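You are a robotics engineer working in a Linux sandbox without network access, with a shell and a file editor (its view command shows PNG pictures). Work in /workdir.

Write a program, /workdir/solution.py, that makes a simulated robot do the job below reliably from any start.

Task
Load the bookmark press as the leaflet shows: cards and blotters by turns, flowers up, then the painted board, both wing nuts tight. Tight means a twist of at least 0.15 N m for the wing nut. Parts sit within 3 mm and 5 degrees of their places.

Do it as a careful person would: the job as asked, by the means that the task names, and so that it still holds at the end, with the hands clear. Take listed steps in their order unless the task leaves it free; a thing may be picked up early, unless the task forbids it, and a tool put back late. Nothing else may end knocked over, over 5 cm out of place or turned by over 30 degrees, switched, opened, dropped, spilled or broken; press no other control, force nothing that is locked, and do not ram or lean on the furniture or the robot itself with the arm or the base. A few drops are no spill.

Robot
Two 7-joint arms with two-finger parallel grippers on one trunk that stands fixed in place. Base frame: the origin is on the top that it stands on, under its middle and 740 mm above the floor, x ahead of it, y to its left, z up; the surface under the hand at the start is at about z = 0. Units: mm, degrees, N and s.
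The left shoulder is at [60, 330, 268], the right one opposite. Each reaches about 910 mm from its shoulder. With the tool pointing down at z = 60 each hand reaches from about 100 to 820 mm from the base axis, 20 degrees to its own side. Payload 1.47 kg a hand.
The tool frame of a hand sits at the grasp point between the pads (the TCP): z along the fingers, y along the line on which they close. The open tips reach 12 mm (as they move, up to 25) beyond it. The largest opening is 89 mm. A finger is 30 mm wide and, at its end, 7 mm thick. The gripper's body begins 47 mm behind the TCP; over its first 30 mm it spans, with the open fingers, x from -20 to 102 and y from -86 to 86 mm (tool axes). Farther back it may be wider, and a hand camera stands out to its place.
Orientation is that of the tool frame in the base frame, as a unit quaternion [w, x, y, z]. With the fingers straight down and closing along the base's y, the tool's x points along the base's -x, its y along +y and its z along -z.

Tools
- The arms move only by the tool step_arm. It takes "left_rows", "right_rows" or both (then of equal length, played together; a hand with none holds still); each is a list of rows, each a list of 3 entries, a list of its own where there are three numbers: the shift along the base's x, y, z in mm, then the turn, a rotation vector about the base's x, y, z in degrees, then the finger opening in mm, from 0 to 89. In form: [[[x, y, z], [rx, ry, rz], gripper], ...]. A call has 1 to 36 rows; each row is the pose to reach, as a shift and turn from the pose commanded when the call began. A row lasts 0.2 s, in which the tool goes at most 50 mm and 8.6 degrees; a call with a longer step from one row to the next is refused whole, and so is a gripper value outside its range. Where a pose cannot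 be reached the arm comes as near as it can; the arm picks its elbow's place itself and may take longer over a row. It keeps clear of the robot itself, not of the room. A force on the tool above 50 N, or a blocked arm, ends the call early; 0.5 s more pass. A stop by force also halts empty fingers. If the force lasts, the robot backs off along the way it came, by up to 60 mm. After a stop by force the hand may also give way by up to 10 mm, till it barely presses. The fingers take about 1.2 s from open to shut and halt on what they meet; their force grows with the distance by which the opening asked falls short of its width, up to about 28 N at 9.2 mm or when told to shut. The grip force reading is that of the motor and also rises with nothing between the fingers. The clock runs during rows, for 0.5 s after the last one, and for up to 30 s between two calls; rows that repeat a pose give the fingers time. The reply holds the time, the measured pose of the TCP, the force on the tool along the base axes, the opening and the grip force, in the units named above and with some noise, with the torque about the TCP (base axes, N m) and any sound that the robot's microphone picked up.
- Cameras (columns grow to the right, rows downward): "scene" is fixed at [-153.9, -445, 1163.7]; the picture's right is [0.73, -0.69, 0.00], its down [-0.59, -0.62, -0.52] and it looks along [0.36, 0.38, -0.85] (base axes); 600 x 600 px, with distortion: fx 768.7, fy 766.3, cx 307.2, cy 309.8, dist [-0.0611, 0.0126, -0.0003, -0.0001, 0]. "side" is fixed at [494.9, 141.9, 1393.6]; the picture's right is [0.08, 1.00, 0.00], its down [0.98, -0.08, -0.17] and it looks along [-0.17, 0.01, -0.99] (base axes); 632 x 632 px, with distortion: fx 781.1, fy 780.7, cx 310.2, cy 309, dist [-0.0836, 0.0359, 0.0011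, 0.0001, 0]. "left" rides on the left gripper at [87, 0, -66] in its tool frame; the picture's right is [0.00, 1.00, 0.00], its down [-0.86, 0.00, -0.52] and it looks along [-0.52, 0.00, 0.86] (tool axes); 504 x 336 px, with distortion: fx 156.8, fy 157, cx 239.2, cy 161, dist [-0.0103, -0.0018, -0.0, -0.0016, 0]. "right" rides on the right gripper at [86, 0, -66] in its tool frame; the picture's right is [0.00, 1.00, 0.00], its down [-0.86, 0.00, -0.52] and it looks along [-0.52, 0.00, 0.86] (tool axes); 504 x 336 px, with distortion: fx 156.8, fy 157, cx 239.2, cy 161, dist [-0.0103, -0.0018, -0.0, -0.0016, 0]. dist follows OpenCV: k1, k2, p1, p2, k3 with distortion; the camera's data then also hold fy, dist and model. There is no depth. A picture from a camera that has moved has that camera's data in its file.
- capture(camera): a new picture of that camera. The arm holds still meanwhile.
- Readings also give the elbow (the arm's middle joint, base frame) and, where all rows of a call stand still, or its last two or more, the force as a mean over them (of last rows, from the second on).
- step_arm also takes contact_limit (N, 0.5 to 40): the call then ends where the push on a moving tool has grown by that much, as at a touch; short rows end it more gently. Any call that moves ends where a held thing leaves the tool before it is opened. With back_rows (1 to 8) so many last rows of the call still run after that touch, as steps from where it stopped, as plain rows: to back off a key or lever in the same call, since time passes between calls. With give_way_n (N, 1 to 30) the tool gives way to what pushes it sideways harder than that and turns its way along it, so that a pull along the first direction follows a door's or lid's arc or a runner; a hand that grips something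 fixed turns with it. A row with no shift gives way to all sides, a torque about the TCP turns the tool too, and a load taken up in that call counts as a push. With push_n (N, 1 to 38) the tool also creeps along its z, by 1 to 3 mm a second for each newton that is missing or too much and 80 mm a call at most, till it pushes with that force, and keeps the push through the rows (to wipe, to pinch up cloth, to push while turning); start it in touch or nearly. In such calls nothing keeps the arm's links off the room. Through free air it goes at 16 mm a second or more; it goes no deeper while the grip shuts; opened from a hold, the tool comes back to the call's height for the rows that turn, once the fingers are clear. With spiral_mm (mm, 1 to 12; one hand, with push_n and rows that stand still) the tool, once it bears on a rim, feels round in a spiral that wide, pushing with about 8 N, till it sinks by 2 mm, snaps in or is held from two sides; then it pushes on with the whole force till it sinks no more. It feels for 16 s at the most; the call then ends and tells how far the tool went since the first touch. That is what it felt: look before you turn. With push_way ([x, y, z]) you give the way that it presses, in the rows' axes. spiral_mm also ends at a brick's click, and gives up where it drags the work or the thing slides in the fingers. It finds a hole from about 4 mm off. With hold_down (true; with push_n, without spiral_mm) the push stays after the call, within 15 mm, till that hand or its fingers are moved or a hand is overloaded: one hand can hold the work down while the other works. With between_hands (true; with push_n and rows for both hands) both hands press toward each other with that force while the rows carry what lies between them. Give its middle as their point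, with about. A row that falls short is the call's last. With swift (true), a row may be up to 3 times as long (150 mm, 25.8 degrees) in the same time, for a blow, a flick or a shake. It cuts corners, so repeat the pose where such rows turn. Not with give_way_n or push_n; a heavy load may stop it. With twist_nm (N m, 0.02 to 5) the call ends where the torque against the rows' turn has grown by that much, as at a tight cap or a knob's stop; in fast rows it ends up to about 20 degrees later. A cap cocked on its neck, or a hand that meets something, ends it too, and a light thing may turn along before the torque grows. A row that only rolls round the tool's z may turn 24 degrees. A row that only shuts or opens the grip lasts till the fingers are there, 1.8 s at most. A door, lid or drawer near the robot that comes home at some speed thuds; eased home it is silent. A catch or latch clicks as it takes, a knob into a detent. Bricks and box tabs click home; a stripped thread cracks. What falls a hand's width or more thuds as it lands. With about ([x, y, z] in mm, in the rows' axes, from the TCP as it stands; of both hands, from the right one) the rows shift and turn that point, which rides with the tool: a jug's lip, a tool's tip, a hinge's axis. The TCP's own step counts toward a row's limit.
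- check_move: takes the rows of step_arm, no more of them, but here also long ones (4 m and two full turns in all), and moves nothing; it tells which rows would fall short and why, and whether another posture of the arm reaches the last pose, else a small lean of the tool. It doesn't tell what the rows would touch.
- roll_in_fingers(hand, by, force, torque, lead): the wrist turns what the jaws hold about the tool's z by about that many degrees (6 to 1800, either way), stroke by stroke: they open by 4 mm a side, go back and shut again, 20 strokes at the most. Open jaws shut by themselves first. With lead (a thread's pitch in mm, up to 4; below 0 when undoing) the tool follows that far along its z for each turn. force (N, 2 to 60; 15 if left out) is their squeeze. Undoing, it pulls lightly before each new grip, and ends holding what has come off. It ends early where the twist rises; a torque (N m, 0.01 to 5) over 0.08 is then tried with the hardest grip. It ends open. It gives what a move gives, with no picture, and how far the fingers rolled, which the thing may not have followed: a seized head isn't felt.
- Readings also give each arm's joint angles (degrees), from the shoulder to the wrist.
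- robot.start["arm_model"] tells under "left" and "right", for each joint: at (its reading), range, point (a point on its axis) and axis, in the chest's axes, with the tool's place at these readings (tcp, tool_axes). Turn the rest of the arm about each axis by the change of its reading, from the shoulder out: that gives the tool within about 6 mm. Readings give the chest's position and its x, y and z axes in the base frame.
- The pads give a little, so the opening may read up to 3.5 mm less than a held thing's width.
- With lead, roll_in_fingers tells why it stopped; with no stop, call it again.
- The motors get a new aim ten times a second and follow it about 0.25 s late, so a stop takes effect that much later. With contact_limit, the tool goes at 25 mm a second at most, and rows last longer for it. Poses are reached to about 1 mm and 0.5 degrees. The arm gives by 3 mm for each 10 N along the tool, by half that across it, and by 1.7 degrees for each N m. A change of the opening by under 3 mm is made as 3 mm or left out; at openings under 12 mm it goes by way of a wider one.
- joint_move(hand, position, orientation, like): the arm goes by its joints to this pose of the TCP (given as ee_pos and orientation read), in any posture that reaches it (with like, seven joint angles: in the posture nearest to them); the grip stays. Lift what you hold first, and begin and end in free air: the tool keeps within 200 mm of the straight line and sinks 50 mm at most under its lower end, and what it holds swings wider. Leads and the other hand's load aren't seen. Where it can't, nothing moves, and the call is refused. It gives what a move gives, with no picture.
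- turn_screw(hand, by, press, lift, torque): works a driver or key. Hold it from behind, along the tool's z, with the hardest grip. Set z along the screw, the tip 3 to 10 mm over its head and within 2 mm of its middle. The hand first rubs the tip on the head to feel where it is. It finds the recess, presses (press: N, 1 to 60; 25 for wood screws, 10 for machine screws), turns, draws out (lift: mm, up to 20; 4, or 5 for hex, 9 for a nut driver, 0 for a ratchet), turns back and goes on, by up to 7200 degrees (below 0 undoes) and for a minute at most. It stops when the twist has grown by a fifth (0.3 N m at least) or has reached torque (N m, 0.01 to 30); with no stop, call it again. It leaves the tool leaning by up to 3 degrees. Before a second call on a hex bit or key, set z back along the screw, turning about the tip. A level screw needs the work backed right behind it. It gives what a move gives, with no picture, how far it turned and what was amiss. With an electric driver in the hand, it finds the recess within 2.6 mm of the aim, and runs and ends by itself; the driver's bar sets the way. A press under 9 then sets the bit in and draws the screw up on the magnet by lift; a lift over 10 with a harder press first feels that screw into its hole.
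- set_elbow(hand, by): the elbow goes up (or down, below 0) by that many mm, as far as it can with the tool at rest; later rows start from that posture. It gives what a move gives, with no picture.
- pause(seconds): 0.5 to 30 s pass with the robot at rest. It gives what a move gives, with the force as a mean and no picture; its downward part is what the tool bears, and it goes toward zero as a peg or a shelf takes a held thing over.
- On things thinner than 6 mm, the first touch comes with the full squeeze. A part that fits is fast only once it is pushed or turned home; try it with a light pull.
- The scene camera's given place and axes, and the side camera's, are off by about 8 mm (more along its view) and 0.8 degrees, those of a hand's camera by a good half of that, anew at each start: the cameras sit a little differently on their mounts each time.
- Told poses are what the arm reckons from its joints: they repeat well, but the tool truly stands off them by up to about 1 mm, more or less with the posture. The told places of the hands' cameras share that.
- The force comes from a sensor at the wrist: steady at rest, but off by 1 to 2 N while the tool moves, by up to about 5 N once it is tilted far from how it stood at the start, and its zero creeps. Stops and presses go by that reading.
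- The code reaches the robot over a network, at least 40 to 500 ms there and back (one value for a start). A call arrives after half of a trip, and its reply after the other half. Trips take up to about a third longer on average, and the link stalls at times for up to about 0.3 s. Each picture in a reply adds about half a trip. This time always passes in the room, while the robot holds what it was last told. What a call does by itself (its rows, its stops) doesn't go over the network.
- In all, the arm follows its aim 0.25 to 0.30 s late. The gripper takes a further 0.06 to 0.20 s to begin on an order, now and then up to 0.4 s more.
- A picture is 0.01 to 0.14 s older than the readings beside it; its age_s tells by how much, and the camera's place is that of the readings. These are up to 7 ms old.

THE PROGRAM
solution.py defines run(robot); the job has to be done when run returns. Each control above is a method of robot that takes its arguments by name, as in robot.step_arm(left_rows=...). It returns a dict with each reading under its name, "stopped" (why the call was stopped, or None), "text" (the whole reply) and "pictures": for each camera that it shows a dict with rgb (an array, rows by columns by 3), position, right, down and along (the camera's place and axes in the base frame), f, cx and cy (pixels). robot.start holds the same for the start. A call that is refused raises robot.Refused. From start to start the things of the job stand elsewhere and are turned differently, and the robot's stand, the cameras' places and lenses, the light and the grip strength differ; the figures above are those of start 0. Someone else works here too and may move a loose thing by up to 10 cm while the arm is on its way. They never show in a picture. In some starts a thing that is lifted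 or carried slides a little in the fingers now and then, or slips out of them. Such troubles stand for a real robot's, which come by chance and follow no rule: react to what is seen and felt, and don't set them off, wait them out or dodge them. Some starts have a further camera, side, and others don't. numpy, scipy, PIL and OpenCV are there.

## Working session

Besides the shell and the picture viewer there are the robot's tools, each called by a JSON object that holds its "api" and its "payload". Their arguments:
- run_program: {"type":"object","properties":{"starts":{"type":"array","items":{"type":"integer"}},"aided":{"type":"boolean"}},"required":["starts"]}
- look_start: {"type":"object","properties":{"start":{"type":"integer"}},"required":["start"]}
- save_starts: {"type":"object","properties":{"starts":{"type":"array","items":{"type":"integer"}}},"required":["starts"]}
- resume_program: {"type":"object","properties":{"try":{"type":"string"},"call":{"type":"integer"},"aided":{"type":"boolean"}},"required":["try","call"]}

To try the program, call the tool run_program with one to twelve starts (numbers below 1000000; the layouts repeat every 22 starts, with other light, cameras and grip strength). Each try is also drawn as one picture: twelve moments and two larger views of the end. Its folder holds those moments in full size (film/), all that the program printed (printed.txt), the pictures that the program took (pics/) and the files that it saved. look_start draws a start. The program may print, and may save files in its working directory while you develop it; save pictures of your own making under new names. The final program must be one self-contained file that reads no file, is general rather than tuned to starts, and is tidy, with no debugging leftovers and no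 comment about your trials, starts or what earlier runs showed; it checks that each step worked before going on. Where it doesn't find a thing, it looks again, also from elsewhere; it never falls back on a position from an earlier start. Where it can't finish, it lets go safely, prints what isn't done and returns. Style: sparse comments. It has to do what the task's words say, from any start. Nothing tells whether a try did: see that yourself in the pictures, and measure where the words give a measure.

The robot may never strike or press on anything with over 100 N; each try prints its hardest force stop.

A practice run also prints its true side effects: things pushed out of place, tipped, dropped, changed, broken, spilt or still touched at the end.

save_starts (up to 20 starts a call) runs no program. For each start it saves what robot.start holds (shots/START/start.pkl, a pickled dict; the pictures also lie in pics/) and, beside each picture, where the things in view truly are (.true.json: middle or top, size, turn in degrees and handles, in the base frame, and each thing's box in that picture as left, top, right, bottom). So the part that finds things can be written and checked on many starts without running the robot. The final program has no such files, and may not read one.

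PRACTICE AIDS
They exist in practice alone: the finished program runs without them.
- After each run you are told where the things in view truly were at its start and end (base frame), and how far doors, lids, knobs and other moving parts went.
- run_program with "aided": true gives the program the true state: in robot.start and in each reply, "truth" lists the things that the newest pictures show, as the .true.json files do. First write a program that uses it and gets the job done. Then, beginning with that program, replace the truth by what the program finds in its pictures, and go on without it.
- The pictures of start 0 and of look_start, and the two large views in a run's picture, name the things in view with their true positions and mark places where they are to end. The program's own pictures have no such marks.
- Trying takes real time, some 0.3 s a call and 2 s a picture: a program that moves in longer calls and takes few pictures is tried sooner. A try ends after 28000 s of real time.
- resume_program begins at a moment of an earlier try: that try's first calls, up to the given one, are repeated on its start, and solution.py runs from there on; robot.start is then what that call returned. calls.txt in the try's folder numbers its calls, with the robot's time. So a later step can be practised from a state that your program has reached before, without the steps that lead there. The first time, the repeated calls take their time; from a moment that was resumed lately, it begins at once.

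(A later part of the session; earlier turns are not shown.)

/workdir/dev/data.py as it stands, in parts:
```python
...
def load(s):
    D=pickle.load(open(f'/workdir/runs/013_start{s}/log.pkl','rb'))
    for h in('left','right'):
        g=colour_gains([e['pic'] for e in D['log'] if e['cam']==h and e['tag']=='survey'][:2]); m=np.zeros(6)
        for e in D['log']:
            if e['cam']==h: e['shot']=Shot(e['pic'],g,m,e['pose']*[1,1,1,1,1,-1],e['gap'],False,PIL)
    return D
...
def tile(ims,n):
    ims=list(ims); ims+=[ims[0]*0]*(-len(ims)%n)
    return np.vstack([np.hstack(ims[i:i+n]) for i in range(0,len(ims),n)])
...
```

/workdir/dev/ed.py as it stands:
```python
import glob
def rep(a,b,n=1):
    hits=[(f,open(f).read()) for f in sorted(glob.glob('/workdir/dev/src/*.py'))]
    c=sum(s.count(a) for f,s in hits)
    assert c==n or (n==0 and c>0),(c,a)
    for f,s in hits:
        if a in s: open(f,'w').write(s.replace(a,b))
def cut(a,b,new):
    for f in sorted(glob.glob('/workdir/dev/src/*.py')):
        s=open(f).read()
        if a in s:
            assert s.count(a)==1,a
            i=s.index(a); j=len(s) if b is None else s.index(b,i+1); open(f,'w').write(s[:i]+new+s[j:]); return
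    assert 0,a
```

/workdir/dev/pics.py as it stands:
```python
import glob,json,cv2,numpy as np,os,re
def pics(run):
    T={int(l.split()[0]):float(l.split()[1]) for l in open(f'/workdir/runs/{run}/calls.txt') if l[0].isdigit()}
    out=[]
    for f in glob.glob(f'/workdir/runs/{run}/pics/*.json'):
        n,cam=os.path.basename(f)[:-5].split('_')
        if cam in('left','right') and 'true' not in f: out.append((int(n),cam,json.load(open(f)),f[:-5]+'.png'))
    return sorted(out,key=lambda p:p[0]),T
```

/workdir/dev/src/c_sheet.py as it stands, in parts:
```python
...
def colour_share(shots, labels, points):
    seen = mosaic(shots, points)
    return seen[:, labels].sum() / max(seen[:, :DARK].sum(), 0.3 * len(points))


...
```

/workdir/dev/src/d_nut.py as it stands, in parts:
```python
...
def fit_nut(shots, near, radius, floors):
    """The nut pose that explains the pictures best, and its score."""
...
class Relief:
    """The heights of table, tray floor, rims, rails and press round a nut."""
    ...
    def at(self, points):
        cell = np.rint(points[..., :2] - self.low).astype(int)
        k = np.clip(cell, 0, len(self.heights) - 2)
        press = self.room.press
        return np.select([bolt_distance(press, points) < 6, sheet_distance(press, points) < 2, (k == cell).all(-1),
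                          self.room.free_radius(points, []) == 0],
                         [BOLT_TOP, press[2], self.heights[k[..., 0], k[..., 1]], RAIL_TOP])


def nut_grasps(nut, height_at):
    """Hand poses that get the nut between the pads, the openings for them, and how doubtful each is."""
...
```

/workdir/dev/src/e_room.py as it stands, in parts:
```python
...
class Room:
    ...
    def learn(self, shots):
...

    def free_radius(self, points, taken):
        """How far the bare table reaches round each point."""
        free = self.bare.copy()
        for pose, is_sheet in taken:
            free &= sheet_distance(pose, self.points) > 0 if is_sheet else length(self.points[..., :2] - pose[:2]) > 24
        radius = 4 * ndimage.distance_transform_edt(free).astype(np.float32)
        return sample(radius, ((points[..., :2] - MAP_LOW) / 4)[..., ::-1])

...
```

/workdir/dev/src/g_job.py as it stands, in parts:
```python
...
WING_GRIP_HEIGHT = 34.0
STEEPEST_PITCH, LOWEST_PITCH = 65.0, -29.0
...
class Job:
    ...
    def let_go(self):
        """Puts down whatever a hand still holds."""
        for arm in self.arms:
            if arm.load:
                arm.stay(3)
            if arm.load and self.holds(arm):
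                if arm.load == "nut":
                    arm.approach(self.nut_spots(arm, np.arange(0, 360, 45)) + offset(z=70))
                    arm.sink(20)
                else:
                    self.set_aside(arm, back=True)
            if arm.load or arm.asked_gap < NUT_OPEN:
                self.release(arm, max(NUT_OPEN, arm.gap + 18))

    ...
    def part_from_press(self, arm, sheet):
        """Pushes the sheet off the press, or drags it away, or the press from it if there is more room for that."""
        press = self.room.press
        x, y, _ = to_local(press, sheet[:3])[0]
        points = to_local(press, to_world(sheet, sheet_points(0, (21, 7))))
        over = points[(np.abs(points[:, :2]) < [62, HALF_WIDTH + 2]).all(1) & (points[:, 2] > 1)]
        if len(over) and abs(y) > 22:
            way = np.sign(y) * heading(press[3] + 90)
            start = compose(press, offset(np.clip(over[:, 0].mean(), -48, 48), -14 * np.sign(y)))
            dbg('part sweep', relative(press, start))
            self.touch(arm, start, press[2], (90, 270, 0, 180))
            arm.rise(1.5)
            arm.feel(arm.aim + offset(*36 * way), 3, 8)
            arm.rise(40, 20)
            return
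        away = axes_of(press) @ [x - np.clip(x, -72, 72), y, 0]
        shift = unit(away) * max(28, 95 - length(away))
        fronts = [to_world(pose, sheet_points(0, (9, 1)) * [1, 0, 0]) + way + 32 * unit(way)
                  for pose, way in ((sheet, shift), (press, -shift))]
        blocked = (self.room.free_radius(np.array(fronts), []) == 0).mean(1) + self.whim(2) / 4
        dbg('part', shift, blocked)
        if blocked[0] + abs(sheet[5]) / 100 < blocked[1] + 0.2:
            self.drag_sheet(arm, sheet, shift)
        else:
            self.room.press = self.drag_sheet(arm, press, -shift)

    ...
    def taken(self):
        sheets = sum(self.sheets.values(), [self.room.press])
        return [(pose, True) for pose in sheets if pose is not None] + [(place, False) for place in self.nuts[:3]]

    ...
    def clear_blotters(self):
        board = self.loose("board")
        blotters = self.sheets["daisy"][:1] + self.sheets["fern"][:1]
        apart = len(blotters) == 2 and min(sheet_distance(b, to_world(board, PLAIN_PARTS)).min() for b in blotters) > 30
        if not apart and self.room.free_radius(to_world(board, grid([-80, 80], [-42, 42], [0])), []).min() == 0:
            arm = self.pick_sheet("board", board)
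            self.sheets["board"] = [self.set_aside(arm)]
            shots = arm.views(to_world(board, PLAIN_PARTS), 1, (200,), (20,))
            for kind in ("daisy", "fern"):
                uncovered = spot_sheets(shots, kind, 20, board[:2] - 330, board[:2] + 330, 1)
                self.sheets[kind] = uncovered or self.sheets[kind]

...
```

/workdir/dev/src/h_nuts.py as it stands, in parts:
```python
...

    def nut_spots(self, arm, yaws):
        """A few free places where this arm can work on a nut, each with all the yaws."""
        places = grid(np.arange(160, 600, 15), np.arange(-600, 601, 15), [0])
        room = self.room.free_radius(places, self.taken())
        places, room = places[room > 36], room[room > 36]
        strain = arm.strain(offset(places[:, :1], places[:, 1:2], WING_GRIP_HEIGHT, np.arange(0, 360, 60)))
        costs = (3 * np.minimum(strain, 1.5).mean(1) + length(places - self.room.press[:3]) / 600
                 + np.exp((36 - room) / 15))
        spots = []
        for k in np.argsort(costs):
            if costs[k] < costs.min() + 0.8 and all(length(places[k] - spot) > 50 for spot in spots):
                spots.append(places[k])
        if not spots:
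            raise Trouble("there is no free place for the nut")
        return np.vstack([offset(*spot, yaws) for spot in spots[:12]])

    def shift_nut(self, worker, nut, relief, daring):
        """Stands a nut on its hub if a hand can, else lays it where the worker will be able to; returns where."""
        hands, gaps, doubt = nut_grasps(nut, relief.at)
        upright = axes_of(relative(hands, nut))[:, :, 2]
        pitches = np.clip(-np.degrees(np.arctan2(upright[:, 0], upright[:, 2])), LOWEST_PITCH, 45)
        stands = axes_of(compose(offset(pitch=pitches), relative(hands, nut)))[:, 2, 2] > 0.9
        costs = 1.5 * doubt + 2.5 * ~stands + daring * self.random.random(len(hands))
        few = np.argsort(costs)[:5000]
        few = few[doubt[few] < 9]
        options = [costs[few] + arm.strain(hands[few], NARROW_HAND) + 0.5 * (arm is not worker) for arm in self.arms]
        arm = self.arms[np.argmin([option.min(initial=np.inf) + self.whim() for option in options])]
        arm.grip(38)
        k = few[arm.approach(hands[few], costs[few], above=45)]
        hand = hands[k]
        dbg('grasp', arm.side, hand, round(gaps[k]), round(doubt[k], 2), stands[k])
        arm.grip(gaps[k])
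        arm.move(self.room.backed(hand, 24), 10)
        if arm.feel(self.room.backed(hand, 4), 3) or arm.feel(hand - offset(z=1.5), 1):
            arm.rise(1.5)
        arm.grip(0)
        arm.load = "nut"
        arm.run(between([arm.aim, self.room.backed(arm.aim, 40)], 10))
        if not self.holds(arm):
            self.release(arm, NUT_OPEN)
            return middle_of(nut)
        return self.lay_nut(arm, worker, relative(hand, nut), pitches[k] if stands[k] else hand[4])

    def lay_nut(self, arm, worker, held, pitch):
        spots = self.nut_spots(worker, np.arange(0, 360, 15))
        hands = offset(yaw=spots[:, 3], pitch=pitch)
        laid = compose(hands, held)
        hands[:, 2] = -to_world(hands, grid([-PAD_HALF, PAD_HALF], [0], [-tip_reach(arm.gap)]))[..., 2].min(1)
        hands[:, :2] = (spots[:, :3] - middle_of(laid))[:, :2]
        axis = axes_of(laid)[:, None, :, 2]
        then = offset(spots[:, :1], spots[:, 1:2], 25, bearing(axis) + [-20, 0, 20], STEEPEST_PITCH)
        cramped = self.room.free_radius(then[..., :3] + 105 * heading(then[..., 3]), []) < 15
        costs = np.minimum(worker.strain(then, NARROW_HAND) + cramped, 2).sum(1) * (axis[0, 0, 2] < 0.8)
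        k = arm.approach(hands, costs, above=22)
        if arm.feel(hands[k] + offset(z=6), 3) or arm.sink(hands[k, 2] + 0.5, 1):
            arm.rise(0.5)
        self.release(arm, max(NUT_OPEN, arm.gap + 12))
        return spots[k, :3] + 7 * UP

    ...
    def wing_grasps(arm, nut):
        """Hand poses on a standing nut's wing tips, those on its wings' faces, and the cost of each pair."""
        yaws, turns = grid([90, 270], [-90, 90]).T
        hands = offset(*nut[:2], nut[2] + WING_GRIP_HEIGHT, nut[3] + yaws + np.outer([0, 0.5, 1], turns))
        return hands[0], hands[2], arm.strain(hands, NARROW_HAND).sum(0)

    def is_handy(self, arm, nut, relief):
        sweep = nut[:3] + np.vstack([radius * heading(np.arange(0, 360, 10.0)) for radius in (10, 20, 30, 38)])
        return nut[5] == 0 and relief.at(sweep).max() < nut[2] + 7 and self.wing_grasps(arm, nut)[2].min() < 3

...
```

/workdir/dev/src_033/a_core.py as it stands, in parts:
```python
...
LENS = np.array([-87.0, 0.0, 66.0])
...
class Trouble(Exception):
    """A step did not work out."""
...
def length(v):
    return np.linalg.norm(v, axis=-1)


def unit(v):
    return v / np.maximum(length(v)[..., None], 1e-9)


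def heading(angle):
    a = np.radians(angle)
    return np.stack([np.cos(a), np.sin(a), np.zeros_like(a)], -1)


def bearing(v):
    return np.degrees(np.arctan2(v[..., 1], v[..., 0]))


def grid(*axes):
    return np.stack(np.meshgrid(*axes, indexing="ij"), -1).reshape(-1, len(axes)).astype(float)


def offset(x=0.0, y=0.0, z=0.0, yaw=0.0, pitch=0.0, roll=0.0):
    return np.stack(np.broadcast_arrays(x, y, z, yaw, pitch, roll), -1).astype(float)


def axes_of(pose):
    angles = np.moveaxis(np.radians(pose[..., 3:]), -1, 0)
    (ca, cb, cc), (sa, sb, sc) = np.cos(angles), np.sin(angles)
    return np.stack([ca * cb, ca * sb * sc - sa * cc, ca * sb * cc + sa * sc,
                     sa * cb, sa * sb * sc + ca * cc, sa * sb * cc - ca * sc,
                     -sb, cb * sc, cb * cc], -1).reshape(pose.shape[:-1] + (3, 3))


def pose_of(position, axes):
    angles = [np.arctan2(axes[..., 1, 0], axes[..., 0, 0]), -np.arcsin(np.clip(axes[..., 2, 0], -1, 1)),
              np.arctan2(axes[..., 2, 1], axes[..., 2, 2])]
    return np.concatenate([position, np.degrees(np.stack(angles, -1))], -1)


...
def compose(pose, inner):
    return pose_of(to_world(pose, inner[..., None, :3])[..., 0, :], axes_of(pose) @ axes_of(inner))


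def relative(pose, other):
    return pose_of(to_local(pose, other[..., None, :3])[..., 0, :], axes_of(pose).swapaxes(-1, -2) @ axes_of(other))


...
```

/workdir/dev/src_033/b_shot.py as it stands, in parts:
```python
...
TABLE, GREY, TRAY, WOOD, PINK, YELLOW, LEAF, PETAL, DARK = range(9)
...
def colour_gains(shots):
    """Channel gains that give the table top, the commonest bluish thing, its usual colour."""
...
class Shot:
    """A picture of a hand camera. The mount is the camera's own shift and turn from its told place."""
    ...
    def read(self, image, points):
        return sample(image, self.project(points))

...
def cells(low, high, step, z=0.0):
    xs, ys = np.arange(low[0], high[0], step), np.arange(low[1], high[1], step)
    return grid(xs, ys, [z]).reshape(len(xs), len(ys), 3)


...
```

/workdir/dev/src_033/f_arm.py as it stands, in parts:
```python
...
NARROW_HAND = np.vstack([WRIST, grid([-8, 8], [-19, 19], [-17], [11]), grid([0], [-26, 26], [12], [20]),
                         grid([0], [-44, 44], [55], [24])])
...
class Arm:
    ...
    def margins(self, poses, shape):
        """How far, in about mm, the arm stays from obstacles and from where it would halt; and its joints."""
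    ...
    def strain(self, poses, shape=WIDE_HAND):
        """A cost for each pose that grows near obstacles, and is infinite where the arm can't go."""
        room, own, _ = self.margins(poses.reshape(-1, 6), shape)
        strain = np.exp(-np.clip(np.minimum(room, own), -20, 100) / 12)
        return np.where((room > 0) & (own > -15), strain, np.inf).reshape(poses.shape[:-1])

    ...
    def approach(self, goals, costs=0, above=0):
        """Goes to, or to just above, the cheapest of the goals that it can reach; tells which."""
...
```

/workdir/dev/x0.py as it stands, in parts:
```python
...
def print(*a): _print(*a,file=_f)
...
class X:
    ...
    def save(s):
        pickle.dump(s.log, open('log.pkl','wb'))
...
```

View /workdir/dev/m0.png

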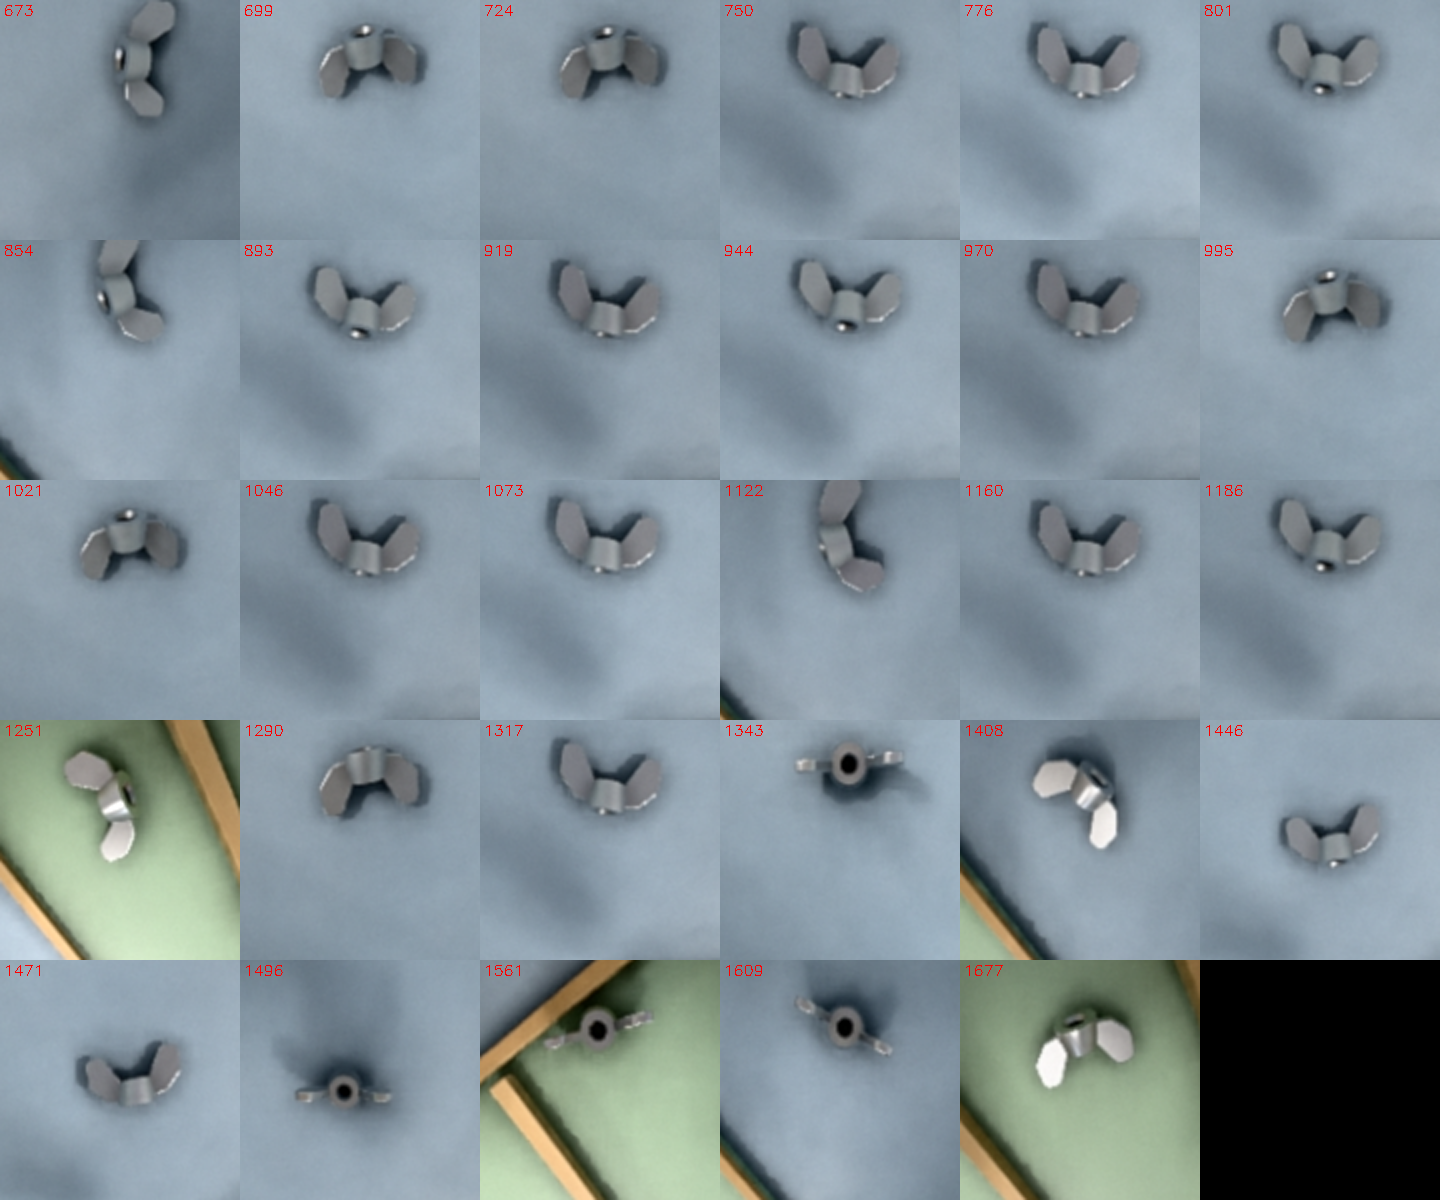

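```bash
cd /workdir && cat >> dev/pics.py <<'E'
exec(open('/workdir/dev/data.py').read())
def mk(run,layout):
    P,T=pics(run)
    class R: start=pickle.load(open(f'/workdir/shots/{layout}/start.pkl','rb')); Refused=Exception
    job=Job(R); S={}
    for n,cam,j,f in P:
        if n==0: continue
        a=job.arms[cam=='right']; j['rgb']=cv2.imread(f)[...,::-1]
        r,d,al=(np.array(j[k]) for k in('right','down','along'))
        tx=unit(-.857*d-.515*al); tz=unit(-.515*d+.857*al)
        ax=np.array([-tx,r,-tz]).T
        S[n]=Shot(j,a.gains,a.mount,pose_of(np.array(j['position'])-ax@LENS,ax),89,job.room.pillars); S[n].side=cam
    first=list(S.values())[:8]
    for a in job.arms: a.gains[:]=colour_gains([s for s in first if s.side==a.side][1:])
    job.room.learn(first)
    return job,S
E
python - <<'E'
exec(open('/workdir/dev/pics.py').read())
job,S=mk('033_start222',2)
VERB=1
job.room.learn([S[n] for n in (814,818,821,824,832,836,839,842)]); job.room.press=offset(324,96,43,23)
arm=job.arms[1]
for ns in [(699,702,705),(750,753,756),(673,676,679),(1446,1449,1452)]:
    shots=[S[n] for n in ns]; near=np.r_[shots[0].told_place[:2],7]
    nut,sc=fit_nut(shots,near,18,[0]); relief=Relief(shots,near,job.room)
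    print(nut,sc)
    hands, gaps, doubt = nut_grasps(nut, relief.at)
    upright = axes_of(relative(hands, nut))[:, :, 2]
    pitches = np.clip(-np.degrees(np.arctan2(upright[:, 0], upright[:, 2])), LOWEST_PITCH, 45)
    stands = axes_of(compose(offset(pitch=pitches), relative(hands, nut)))[:, 2, 2] > 0.9
    costs = 1.5 * doubt + 2.5 * ~stands
    for m in (stands,~stands):
        k=np.nonzero(m)[0]; k=k[np.argsort(costs[k])[:500]]; st=arm.strain(hands[k],NARROW_HAND)
        for i in np.argsort(costs[k]+st)[:3]: print(' ',hands[k[i]],round(doubt[k[i]],2),round(st[i],2),stands[k[i]],round(pitches[k[i]]),arm.margins(hands[k[i]][None],NARROW_HAND))
E
```

```text
room (np.float64(-452.0), np.float64(744.0)) -702.0 524.0 32.0 0.7437492
[ 537.81 -337.85    8.61   -5.52    0.    113.  ] 0.25109421286243017
  [ 536.27 -353.72   34.19  -95.52   65.      0.  ] 3.03 0.33 True -29 (array([75.46]), array([13.45]), array([[ -25.62,   41.08,   -1.62,  108.33,   60.06,   79.49, -151.55]]))
  [ 536.46 -351.73   33.46  -95.52   65.      0.  ] 3.03 0.33 True -29 (array([77.45]), array([13.38]), array([[ -25.39,   41.09,   -1.62,  108.47,   60.27,   79.31, -151.62]]))
  [ 538.91 -351.96   33.28  -95.52   65.    -10.  ] 3.89 0.2 True -29 (array([76.48]), array([19.1]), array([[ -24.88,   46.79,   -1.02,   97.79,   51.77,   86.62, -145.9 ]]))
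  [ 537.3  -343.1    27.53   84.48  -10.      0.  ] 0.0 0.0 False 45 (array([89.82]), array([76.63]), array([[ -4.8 ,  21.15,   0.48, 126.65,  18.1 ,  33.31,  75.91]]))
  [ 535.47 -362.02   25.21   84.48   -0.      0.  ] 0.0 0.0 False 45 (array([90.73]), array([73.33]), array([[ -3.86,  21.1 ,   0.  , 127.15,  -0.  ,  31.76,  91.67]]))
  [ 535.85 -358.04   25.21   84.48   -0.      0.  ] 0.0 0.0 False 45 (array([90.35]), array([72.85]), array([[ -3.38,  21.11,   0.  , 127.12,  -0.  ,  31.77,  92.15]]))
[ 533.31 -337.35    8.61  358.51    0.    113.  ] 0.3733946238598113
  [ 532.89 -353.3    34.19  -91.49   65.      0.  ] 3.03 0.32 True -29 (array([74.92]), array([13.56]), array([[ -25.65,   42.48,   -1.34,  105.6 ,   56.68,   81.73, -151.44]]))
  [ 532.94 -351.3    25.11  -91.49   65.      0.  ] 3.51 0.34 True -29 (array([76.92]), array([12.96]), array([[ -25.64,   43.65,   -1.04,  105.32,   56.89,   80.99, -152.04]]))
  [ 535.77 -353.32   34.69  -91.49   65.    -10.  ] 3.96 0.21 True -29 (array([71.09]), array([18.95]), array([[ -24.55,   48.25,   -1.05,   94.62,   48.81,   89.39, -146.05]]))
  [ 533.17 -342.63   27.53   88.51  -10.      0.  ] 0.0 0.0 False 45 (array([93.09]), array([78.04]), array([[ -4.71,  20.86,   0.35, 126.92,  17.83,  34.02,  72.14]]))
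  [ 532.67 -361.63   25.21   88.51   -0.      0.  ] 0.0 0.0 False 45 (array([93.34]), array([73.02]), array([[ -3.84,  20.7 ,   0.  , 127.79,  -0.  ,  31.51,  87.66]]))
  [ 532.78 -357.63   25.21   88.51   -0.      0.  ] 0.0 0.0 False 45 (array([93.24]), array([73.]), array([[ -3.35,  20.68,   0.  , 127.82,  -0.  ,  31.5 ,  88.14]]))
[ 476.91 -359.66    8.61   16.37    0.    113.  ] 0.30264313397799386
  [ 481.4  -374.96   34.19  -73.63   65.      0.  ] 3.03 0.49 True -29 (array([62.26]), array([8.5]), array([[ -26.44,   45.54,   -2.23,   99.07,   41.29,   92.16, -156.5 ]]))
  [ 480.84 -373.04   34.19  -73.63   65.      0.  ] 3.03 0.49 True -29 (array([64.18]), array([8.44]), array([[ -26.22,   45.33,   -2.28,   99.46,   41.44,   91.97, -156.56]]))
  [ 484.15 -374.09   34.69  -73.63   65.    -10.  ] 3.96 0.36 True -29 (array([56.57]), array([12.23]), array([[ -24.2 ,   50.68,   -1.53,   89.18,   34.64,   98.97, -152.77]]))
  [ 478.4  -364.72   27.53  106.37  -10.      0.  ] 0.0 0.0 False 45 (array([140.71]), array([79.92]), array([[ -7.06,  14.91,  -0.66, 135.35,  16.37,  34.96,  52.06]]))
  [ 483.75 -382.96   25.21  106.37   -0.      0.  ] 0.0 0.0 False 45 (array([140.96]), array([65.5]), array([[ -7.13,  14.26,   0.  , 138.  ,  -0.  ,  27.75,  66.5 ]]))
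  [ 482.63 -379.12   25.21  106.37   -0.      0.  ] 0.0 0.0 False 45 (array([137.12]), array([65.26]), array([[ -6.64,  14.04,   0.  , 138.33,  -0.  ,  27.63,  66.99]]))
[ 551.59 -339.2     8.61   -0.12    0.    113.  ] 0.22914592081119128
  [ 551.55 -355.14   34.19  -90.12   65.      0.  ] 3.03 0.27 True -29 (array([73.]), array([15.82]), array([[ -25.91,   45.47,   -0.19,  100.04,   55.32,   82.97, -149.18]]))
  [ 551.56 -353.14   34.19  -90.12   65.      0.  ] 3.03 0.27 True -29 (array([74.55]), array([15.79]), array([[ -25.68,   45.34,   -0.21,  100.28,   55.5 ,   82.81, -149.21]]))
  [ 554.43 -355.09   34.69  -90.12   65.    -10.  ] 3.96 0.17 True -29 (array([47.15]), array([21.2]), array([[ -24.61,   51.71,   -0.1 ,   88.2 ,   47.77,   91.32, -143.8 ]]))
  [ 551.54 -363.48   25.21   89.88   -0.      0.  ] 0.0 0.0 False 45 (array([74.46]), array([76.4]), array([[ -3.9 ,  23.35,   0.  , 123.45,  -0.  ,  33.2 ,  86.22]]))
  [ 551.54 -359.48   25.21   89.88   -0.      0.  ] 0.0 0.0 False 45 (array([74.46]), array([76.35]), array([[ -3.44,  23.32,   0.  , 123.51,  -0.  ,  33.18,  86.68]]))
  [ 551.55 -355.48   25.21   89.88   -0.      0.  ] 0.0 0.0 False 45 (array([74.45]), array([76.31]), array([[ -2.97,  23.29,   0.  , 123.56,  -0.  ,  33.16,  87.15]]))
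```

```bash
cd /workdir && python - <<'E'
exec(open('/workdir/dev/pics.py').read())
for run in ['033_start231','033_start229','033_start234','033_start236']:
    P,T=pics(run); print(run)
    low=[(n,cam[0],np.round(j['position']).astype(int).tolist()) for n,cam,j,f in P if j['position'][2]<172 and n>400 and j['position'][2]>120]
    print(low[::3])
E
```

```text
033_start231
[(421, 'r', [320, 38, 137]), (570, 'l', [248, 60, 131]), (614, 'l', [245, 80, 126]), (658, 'r', [236, 259, 135]), (680, 'r', [129, -139, 141]), (722, 'r', [95, -100, 143]), (752, 'r', [371, 113, 141]), (778, 'r', [424, 58, 141]), (804, 'r', [316, 58, 140]), (829, 'r', [335, 22, 141]), (852, 'r', [353, 3, 139]), (878, 'r', [316, 58, 141]), (904, 'r', [315, 58, 141]), (954, 'l', [329, 102, 140]), (993, 'l', [619, 617, 141]), (1021, 'l', [583, 653, 140]), (1126, 'r', [222, -297, 141]), (1163, 'r', [549, -186, 141]), (1189, 'r', [548, -294, 141])]
033_start229
[(515, 'l', [451, 432, 132]), (564, 'r', [379, -420, 147]), (615, 'l', [220, 14, 146]), (661, 'r', [573, -570, 136]), (672, 'r', [284, -100, 161]), (680, 'r', [283, -101, 137]), (707, 'r', [204, -303, 161]), (795, 'r', [139, -488, 141]), (836, 'r', [481, -98, 141]), (863, 'r', [479, -82, 141]), (961, 'r', [240, -230, 141]), (1009, 'l', [505, 259, 140]), (1035, 'l', [559, 312, 140]), (1103, 'l', [490, 278, 139]), (1124, 'l', [489, 278, 142]), (1217, 'r', [473, -135, 141]), (1247, 'l', [471, -132, 142])]
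033_start234
[(417, 'r', [293, -170, 146]), (463, 'l', [302, 592, 146]), (516, 'r', [379, -170, 146]), (563, 'l', [218, 603, 145]), (686, 'l', [317, 165, 132]), (727, 'l', [317, 165, 138]), (749, 'l', [109, 23, 140]), (788, 'l', [394, 173, 140]), (814, 'l', [393, 173, 140]), (919, 'r', [229, -323, 141]), (956, 'r', [618, -350, 141]), (981, 'r', [582, -215, 141])]
033_start236
[(420, 'r', [570, -411, 137]), (431, 'r', [411, 190, 134]), (452, 'r', [87, -92, 141]), (492, 'r', [203, 104, 141]), (520, 'r', [176, 104, 142]), (620, 'r', [293, -361, 141]), (660, 'r', [218, 105, 141]), (688, 'r', [173, 148, 142]), (753, 'l', [297, 172, 140]), (772, 'l', [300, 166, 143])]
```

```bash
cd /workdir && python - <<'E'
exec(open('/workdir/dev/pics.py').read())
job,S=mk('033_start231',11)
ims=[]
for n in [680,722,752,778,804,829,852,878,904,954,993,1021]:
    c=S[n].raw[0:250,70:420].copy(); cv2.putText(c,str(n),(3,15),0,0.5,(255,0,0)); ims.append(c)
save('dev/m0.png',tile(ims,4))
VERB=1
ns=list(S)
job.room.learn([S[n] for n in ns[:8]]); job.room.press=offset(245,173,43,-85)
arm=job.arms[1]
for n0 in [752,778,804,829,852,878]:
    i=ns.index(n0)
    shots=[S[n] for n in ns[i:i+3]]; near=np.r_[shots[0].told_place[:2],7]
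    nut,sc=fit_nut(shots,near,18,[0]); relief=Relief(shots,near,job.room)
    print(n0,nut,sc, job.is_handy(arm,nut,relief), job.wing_grasps(arm,nut)[2])
    hands, gaps, doubt = nut_grasps(nut, relief.at)
    upright = axes_of(relative(hands, nut))[:, :, 2]
    pitches = np.clip(-np.degrees(np.arctan2(upright[:, 0], upright[:, 2])), LOWEST_PITCH, 45)
    stands = axes_of(compose(offset(pitch=pitches), relative(hands, nut)))[:, 2, 2] > 0.9
    costs = 1.5 * doubt + 2.5 * ~stands
    for m in (stands,~stands):
        k=np.nonzero(m)[0]; k=k[np.argsort(costs[k])[:500]]; st=arm.strain(hands[k],NARROW_HAND)
        for i in np.argsort(costs[k]+np.minimum(st,20))[:1]: print(' ',hands[k[i]],round(doubt[k[i]],2),round(st[i],2),stands[k[i]],round(pitches[k[i]]),arm.margins(hands[k[i]][None],NARROW_HAND))
print(job.nut_spots(arm,[0])[:,:2].tolist())
E
```

```text
room (np.float64(-448.0), np.float64(748.0)) -698.0 532.0 248.0 0.68997866
752 [371.2 113.1   0.   45.    0.    0. ] -0.16271499177808763 True [1.77 0.11 0.22 1.73]
  [376.37 107.93  29.58 135.   -27.     0.  ] 0.0 0.01 True -27 (array([55.55]), array([76.18]), array([[ 44.17,  31.37,   1.97, 111.18,  38.97,  44.14,  60.8 ]]))
778 [399.09  62.35   0.     0.67   0.     0.  ] -0.1290815383823886 True [2.86 0.13 0.03 0.2 ]
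  [399.    69.67  29.58 -89.33 -27.     0.  ] 0.0 0.01 True -27 (array([50.42]), array([54.18]), array([[ 56.13,  42.35,  -0.19,  89.18, -15.65,  71.85, -26.72]]))
804 [288.03  65.51   8.61 147.16   0.   113.  ] -0.03655416741478471 False [inf inf inf inf]
  [306.51  86.32  68.11  42.16  65.     0.  ] 22.5 inf True -29 (array([-2.1]), array([-1000.76]), array([[  51.52,   72.93,    3.64,   40.15,    9.97,  130.22, -165.76]]))
  [310.59  78.62  27.8   12.16 -10.     0.  ] 0.67 0.73 False -29 (array([3.8]), array([48.31]), array([[  61.86,   19.02,   -2.22,  132.28,  -17.34,   22.88, -116.69]]))
829 [357.44   8.73   0.    10.69   0.     0.  ] -0.011866429465045333 False [2.14 0.1  0.22 0.33]
  [356.51  13.65  38.76 100.69 -10.     0.  ] 0.35 0.02 True -10 (array([48.12]), array([55.11]), array([[ 46.63,  14.07,   1.18, 137.02,  19.14,  24.04, 109.89]]))
852 [356.59   5.96   0.   173.73   0.     0.  ] 0.06230840943352944 False [0.21 0.24 1.79 0.23]
  [357.53  14.53  33.13 -96.27  15.     0.  ] 0.0 0.04 True 15 (array([41.08]), array([39.26]), array([[ 45.07,  13.97,   4.41, 140.96,  30.49,  14.63, -63.35]]))
878 [292.89  62.64  11.02 160.54  39.64  79.85] 0.11328990848098193 False [inf inf inf inf]
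  [305.72  55.85  34.18 -79.46 -10.   -20.  ] 4.83 0.96 True 45 (array([0.47]), array([73.98]), array([[ 54.63,  29.71,  -0.25, 108.98,   7.85,  62.78, -49.3 ]]))
  [294.81  71.12  25.8  160.54  -0.     0.  ] 0.37 0.82 False -29 (array([2.33]), array([71.62]), array([[ 59.66,  19.41,  -0.  , 129.78,   0.  ,  30.81,  79.11]]))
[[400.0, 180.0], [415.0, 120.0], [550.0, -120.0], [385.0, 240.0], [415.0, 60.0], [550.0, -180.0], [370.0, 90.0], [445.0, 210.0], [535.0, -240.0], [355.0, 150.0], [340.0, -345.0], [535.0, -300.0]]
```

View /workdir/dev/m0.png

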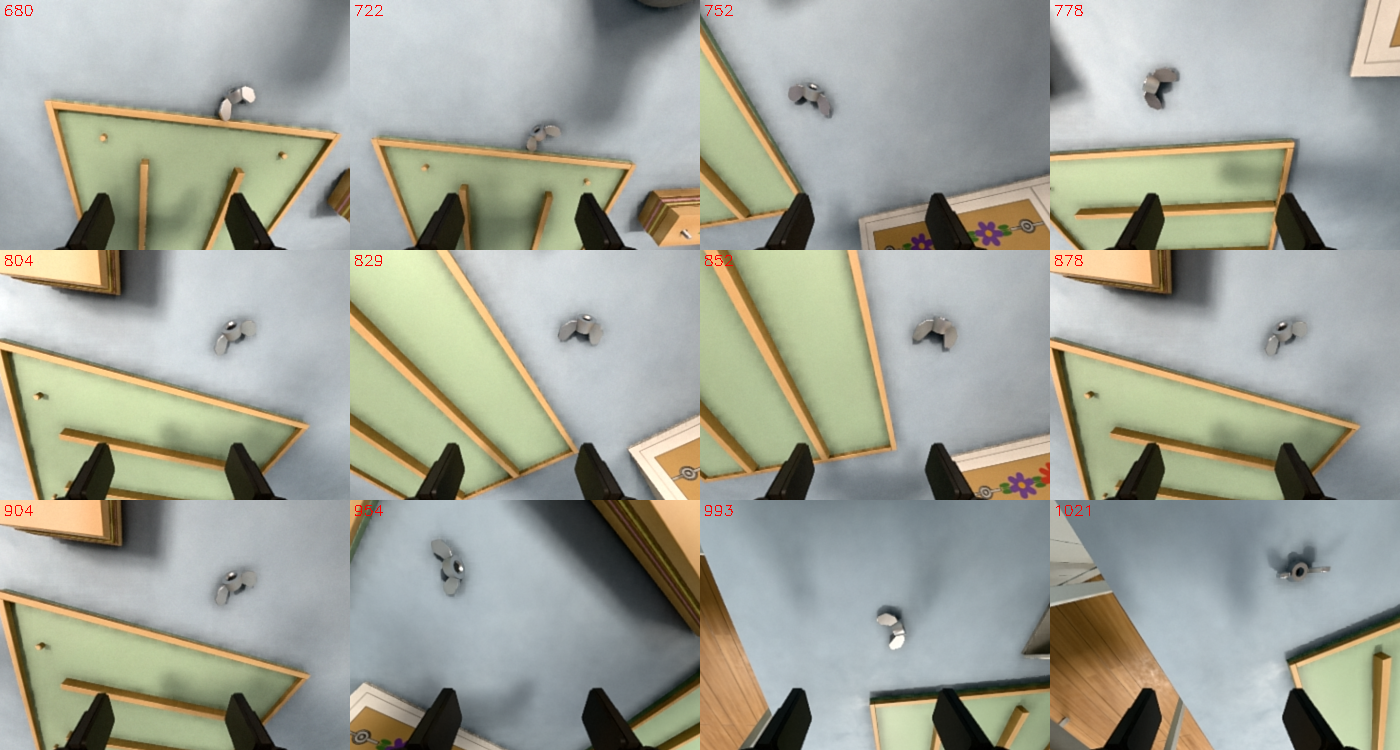

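```bash
cd /workdir && python - <<'E'
exec(open('dev/ed.py').read())
cut('    def nut_spots(self, arm, yaws):','    def shift_nut','''    def nut_spots(self, arm, yaws):
        """Free places where this arm can work on a nut, each with all the yaws, and their costs."""
        places = grid(np.arange(160, 600, 15), np.arange(-600, 601, 15), [0])
        room = self.room.free_radius(places, self.taken())
        places, room = places[room > 36], room[room > 36]
        if not len(places):
            raise Trouble("there is no free place for the nut")
        strain = arm.strain(offset(places[:, :1], places[:, 1:2], WING_GRIP_HEIGHT, np.arange(0, 360, 60)))
        costs = (3 * np.minimum(strain, 1.5).mean(1) + length(places - self.room.press[:3]) / 600
                 + np.exp((36 - room) / 15))
        few = []
        for k in np.argsort(costs):
            if len(few) < 70 and (length(places[few] - places[k]) > 35).all():
                few.append(k)
        return np.vstack([offset(*place, yaws) for place in places[few]]), np.repeat(costs[few], len(yaws))

''')
rep('''        return self.lay_nut(arm, worker, relative(hand, nut), pitches[k] if stands[k] else hand[4])

    def lay_nut(self, arm, worker, held, pitch):
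        spots = self.nut_spots(worker, np.arange(0, 360, 15))
''','''        return self.lay_nut(arm, worker, relative(hand, nut), pitches[k] if stands[k] else hand[4], daring)

    def lay_nut(self, arm, worker, held, pitch, daring):
        spots, costs = self.nut_spots(worker, np.arange(0, 360, 15))
''')
rep('''        then = offset(spots[:, :1], spots[:, 1:2], 25, bearing(axis) + [-20, 0, 20], STEEPEST_PITCH)
        cramped = self.room.free_radius(then[..., :3] + 105 * heading(then[..., 3]), []) < 15
        costs = np.minimum(worker.strain(then, NARROW_HAND) + cramped, 2).sum(1) * (axis[0, 0, 2] < 0.8)
        k = arm.approach(hands, costs, above=22)
''','''        if axis[0, 0, 2] < 0.8:
            then = offset(spots[:, :1], spots[:, 1:2], 25, bearing(axis) + [-20, 0, 20], STEEPEST_PITCH)
            cramped = self.room.free_radius(then[..., :3] + 105 * heading(then[..., 3]), overhang=True) < 15
            costs += np.minimum(worker.strain(then, NARROW_HAND) + 2 * cramped, 2) @ [0.75, 1.5, 0.75]
        k = arm.approach(hands, costs + daring * self.random.random(len(costs)), above=22)
        dbg('lay', spots[k], costs[k], costs.min())
''')
rep('''                    arm.approach(self.nut_spots(arm, np.arange(0, 360, 45)) + offset(z=70))
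''','''                    spots, costs = self.nut_spots(arm, np.arange(0, 360, 45))
                    arm.approach(spots + offset(z=70), costs)
''')
rep('''    def free_radius(self, points, taken):
        """How far the bare table reaches round each point."""
        free = self.bare.copy()
''','''    def free_radius(self, points, taken=(), overhang=False):
        """How far the bare table, perhaps with the air beside it, reaches round each point."""
        ys = self.points[..., 1]
        free = self.bare | overhang & ((ys < self.sides[0] + 16) | (ys > self.sides[1] - 16))
''')
rep("self.room.free_radius(points, []) == 0]","self.room.free_radius(points, overhang=True) == 0]")
rep("self.room.free_radius(np.array(fronts), [])","self.room.free_radius(np.array(fronts))")
rep("[-42, 42], [0])), []).min()","[-42, 42], [0]))).min()")
E
grep -n "free_radius" dev/src/*; cat > dev/t_lay.py <<'E'
exec(open('/workdir/dev/pics.py').read())
import re
END={222:(324,96,23),224:(364,117,-169),225:(287,179,21),226:(239,147,24),227:(295,162,-12),229:(194,-113,17),231:(247,174,-85),232:(259,126,-171),234:(223,167,18),236:(384,107,-98),237:(188,130,42),238:(359,-153,97)}
for d in sorted(glob.glob('/workdir/runs/03[23]_*')):
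    s=int(d.split('start')[1]); job,S=mk(os.path.basename(d),s%22)
    if s not in END:
        l=[l for l in open(d+'/out.txt') if l.startswith('press ') and 'strain' not in l][-1]; v=[float(x) for x in l.split('[')[1].split(']')[0].split()]; END[s]=v[0],v[1],v[3]
    job.room.press=offset(*END[s][:2],43,END[s][2]); out=[]
    for w in job.arms:
        t=time.time()
        spots,costs=job.nut_spots(w,np.arange(0,360,15))
        then = offset(spots[:, :1], spots[:, 1:2], 25, spots[:,3:4] + [-20, 0, 20], STEEPEST_PITCH)
        cramped = job.room.free_radius(then[..., :3] + 105 * heading(then[..., 3]), overhang=True) < 15
        c=np.minimum(w.strain(then, NARROW_HAND) + 2 * cramped, 2); k=(costs+c@[.75,1.5,.75]).argmin()
        out.append(f'{w.side[0]} {spots[k,[0,1,3]]} #{k//24} {costs[k]:.2f} {c[k]} {time.time()-t:.1f}s')
    print(s%22,*out,sep=' | ')
E
python dev/t_lay.py
```

```text
dev/src/d_nut.py:130:                          self.room.free_radius(points, overhang=True) == 0],
dev/src/e_room.py:49:    def free_radius(self, points, taken=(), overhang=False):
dev/src/g_job.py:361:        blocked = (self.room.free_radius(np.array(fronts)) == 0).mean(1) + self.whim(2) / 4
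dev/src/g_job.py:390:        room = self.room.free_radius(to_world(spots, grid(np.arange(-80, 81, 20), [0], [0])), self.taken()).min(1)
dev/src/g_job.py:461:        if not apart and self.room.free_radius(to_world(board, grid([-80, 80], [-42, 42], [0]))).min() == 0:
dev/src/h_nuts.py:26:        room = self.room.free_radius(places, self.taken())
dev/src/h_nuts.py:75:            cramped = self.room.free_radius(then[..., :3] + 105 * heading(then[..., 3]), overhang=True) < 15
0 | l [550. 585. 120.] #4 1.19 [0.13 0.16 0.24] 0.3s | r [ 550. -360.  270.] #15 1.84 [0.37 0.28 0.27] 0.3s
1 | l [535. 600. 120.] #1 1.21 [0.14 0.17 0.24] 0.2s | r [ 550. -345.  270.] #9 1.71 [0.39 0.29 0.27] 0.2s
3 | l [550. 600. 120.] #2 1.20 [0.14 0.15 0.22] 0.3s | r [ 550. -345.  270.] #10 1.77 [0.39 0.29 0.27] 0.3s
5 | l [520. 570. 105.] #5 1.69 [0.19 0.2  0.25] 0.2s | r [ 505. -270.  270.] #8 1.76 [0.68 0.47 0.42] 0.2s
8 | l [580. 525. 105.] #13 1.97 [0.38 0.14 0.19] 0.2s | r [ 535. -300.  270.] #11 1.82 [0.5  0.35 0.31] 0.2s
9 | l [535. 465.  90.] #17 1.76 [0.27 0.26 0.3 ] 0.3s | r [ 535. -540.  255.] #6 1.34 [0.26 0.2  0.19] 0.3s
10 | l [535. 600. 120.] #8 1.32 [0.14 0.17 0.24] 0.3s | r [ 550. -330.  270.] #17 1.89 [0.41 0.29 0.27] 0.3s
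13 | l [550. 360.  90.] #16 1.82 [0.33 0.28 0.37] 0.3s | r [ 550. -600.  240.] #15 1.78 [0.22 0.15 0.2 ] 0.3s
15 | l [550. 225.  90.] #6 1.40 [0.25 0.31 0.49] 0.3s | r [ 565. -600.  240.] #4 1.46 [0.19 0.13 0.22] 0.3s
19 | l [520. 600. 120.] #2 1.30 [0.16 0.19 0.27] 0.2s | r [ 520. -210.  270.] #5 1.51 [0.7  0.41 0.39] 0.2s
20 | l [535. 525. 105.] #6 1.24 [0.21 0.22 0.28] 0.3s | r [ 535. -450.  270.] #9 1.58 [0.32 0.27 0.28] 0.3s
21 | l [550. 600. 120.] #2 1.06 [0.14 0.15 0.22] 0.3s | r [160. 120. 330.] #0 0.93 [1.32 0.5  0.38] 0.2s
2 | l [550. 600. 120.] #3 1.36 [0.14 0.15 0.22] 0.2s | r [ 535. -345.  270.] #7 1.66 [0.45 0.33 0.31] 0.2s
4 | l [535. 555. 105.] #0 1.14 [0.19 0.19 0.24] 0.2s | r [ 550. -330.  270.] #8 1.72 [0.41 0.29 0.27] 0.2s
5 | l [520. 600. 120.] #0 1.57 [0.16 0.19 0.27] 0.2s | r [ 505. -270.  270.] #5 1.80 [0.68 0.47 0.4 ] 0.2s
6 | l [550. 600. 120.] #6 1.36 [0.14 0.15 0.22] 0.2s | r [ 535. -345.  270.] #10 1.79 [0.45 0.33 0.31] 0.2s
7 | l [475. 585. 105.] #1 1.08 [0.3  0.28 0.32] 0.3s | r [ 505. -240.  270.] #8 1.72 [0.71 0.48 0.42] 0.3s
9 | l [535. 450.  90.] #15 1.71 [0.28 0.27 0.32] 0.3s | r [ 535. -555.  255.] #6 1.31 [0.24 0.19 0.18] 0.3s
11 | l [565. 600. 120.] #14 1.39 [0.23 0.13 0.19] 0.3s | r [ 550. -210.  270.] #10 1.48 [0.54 0.31 0.24] 0.3s
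12 | l [520. 600. 120.] #2 1.23 [0.16 0.19 0.27] 0.3s | r [ 550. -315.  270.] #10 1.82 [0.42 0.3  0.27] 0.2s
14 | l [550. 600. 120.] #3 1.27 [0.14 0.15 0.22] 0.2s | r [ 565. -285.  270.] #11 1.80 [0.39 0.27 0.23] 0.2s
16 | l [535. 600. 120.] #5 1.20 [0.14 0.17 0.24] 0.3s | r [ 565. -390.  255.] #22 1.83 [0.42 0.28 0.23] 0.3s
17 | l [550. 585. 120.] #8 1.34 [0.13 0.16 0.24] 0.3s | r [ 550. -330.  270.] #13 1.87 [0.41 0.29 0.27] 0.3s
18 | l [550. 225.  90.] #9 1.47 [0.33 0.31 0.49] 0.3s | r [ 565. -570.  240.] #5 1.52 [0.24 0.15 0.12] 0.3s
```

```bash
cd /workdir && for d in runs/032*; do echo -n "${d##*start}: "; grep "^grasp \(left\|right\)" $d/out.txt | tr -d '[]' | awk '{printf "%s(%d,%d y%d p%d %s) ", substr($2,1,1),$3,$4,$6,$7,substr($11,1,1)}'; echo; done
```

```text
110: l(156,25 y-45 p-10 F) l(544,610 y122 p45 T) r(213,-225 y-105 p-27 F) r(432,206 y119 p-27 T) 
111: r(143,-155 y-122 p-10 F) r(565,-316 y-90 p65 T) l(190,130 y-108 p65 T) r(533,-367 y-78 p0 F) r(537,-384 y76 p-10 F) r(202,91 y-30 p-27 T) 
113: r(143,-27 y-60 p15 F) r(492,-168 y-76 p65 T) r(156,-132 y0 p0 F) r(534,-301 y-91 p65 T) 
115: l(28,-129 y125 p0 F) r(417,-285 y74 p-10 F) r(516,-317 y104 p45 T) l(198,57 y73 p-20 T) l(182,43 y-106 p65 T) l(180,57 y93 p-27 T) l(180,59 y92 p-27 T) l(180,60 y91 p-27 T) l(180,61 y93 p-27 T) 
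118: l(185,42 y78 p0 F) l(554,582 y122 p55 T) r(166,-72 y-166 p-10 F) l(554,606 y-142 p0 F) l(546,558 y104 p65 T) r(581,-181 y-90 p65 T) 
119: l(165,-262 y21 p55 F) l(493,439 y-76 p45 T) r(183,-515 y-140 p15 F) r(427,-128 y-73 p-27 T) 
120: r(210,-92 y0 p-27 T) r(83,-182 y-34 p-27 F) r(549,-348 y-90 p65 T) 
123: r(138,-599 y-164 p0 F) r(404,-151 y-74 p65 T) l(408,-175 y-66 p-27 T) l(219,-312 y58 p55 T) l(241,-303 y22 p55 T) 
125: r(159,-350 y159 p-27 F) r(548,-617 y-126 p65 T) r(362,-632 y112 p-10 F) r(557,-611 y-119 p55 T) 
129: r(38,-107 y40 p0 F) r(505,-332 y90 p-10 F) r(504,-340 y-91 p-27 T) r(179,58 y-77 p-10 F) r(220,124 y166 p65 T) l(404,-60 y13 p-10 F) l(510,615 y119 p65 T) l(499,533 y-167 p0 F) l(515,556 y102 p65 T) 
130: r(126,-251 y-110 p-27 F) r(452,-40 y2 p-10 F) r(429,-33 y-104 p-10 F) r(431,-22 y-107 p15 F) r(431,-25 y-105 p0 F) r(433,-19 y75 p45 T) r(32,-83 y-11 p30 F) r(431,-25 y-106 p-27 T) 
131: r(110,-149 y-19 p-27 F) r(275,72 y-17 p65 T) l(358,101 y136 p-10 F) l(512,613 y120 p55 T) 
```

```bash
cd /workdir && python - <<'E'
exec(open('/workdir/dev/pics.py').read())
# last picture in which each blotter lies on the press, and the last view of the board
END={222:(324,96),224:(364,117),225:(287,179),226:(239,147),227:(295,162),229:(194,-113),231:(247,174),232:(259,126),234:(223,167),236:(384,107),237:(188,130),238:(359,-153)}
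rows=[]
for s,xy in END.items():
    job,S=mk(f'033_start{s}',s%22)
    near=[n for n in S if length(S[n].told_place[:2]-xy)<75 and 150<S[n].told_place[2]<230]
    pts=np.r_[xy,22]+grid(np.arange(-20,21,4),np.arange(-20,21,4),[0])
    row=[]
    for labs in ([PINK],[YELLOW,LEAF],[PETAL]):
        sc=[colour_share([S[n]],labs,pts) for n in near]; n=near[int(np.argmax(sc))]
        im=S[n].read(S[n].rgb,cells(np.array(xy)-110,np.array(xy)+110,1,24)).copy(); cv2.putText(im,f'{s} #{n}',(3,15),0,0.5,(255,0,0)); row.append(im)
    rows+=row
save('dev/m0.png',tile(rows,6))
E
```

```text
(no output)
```

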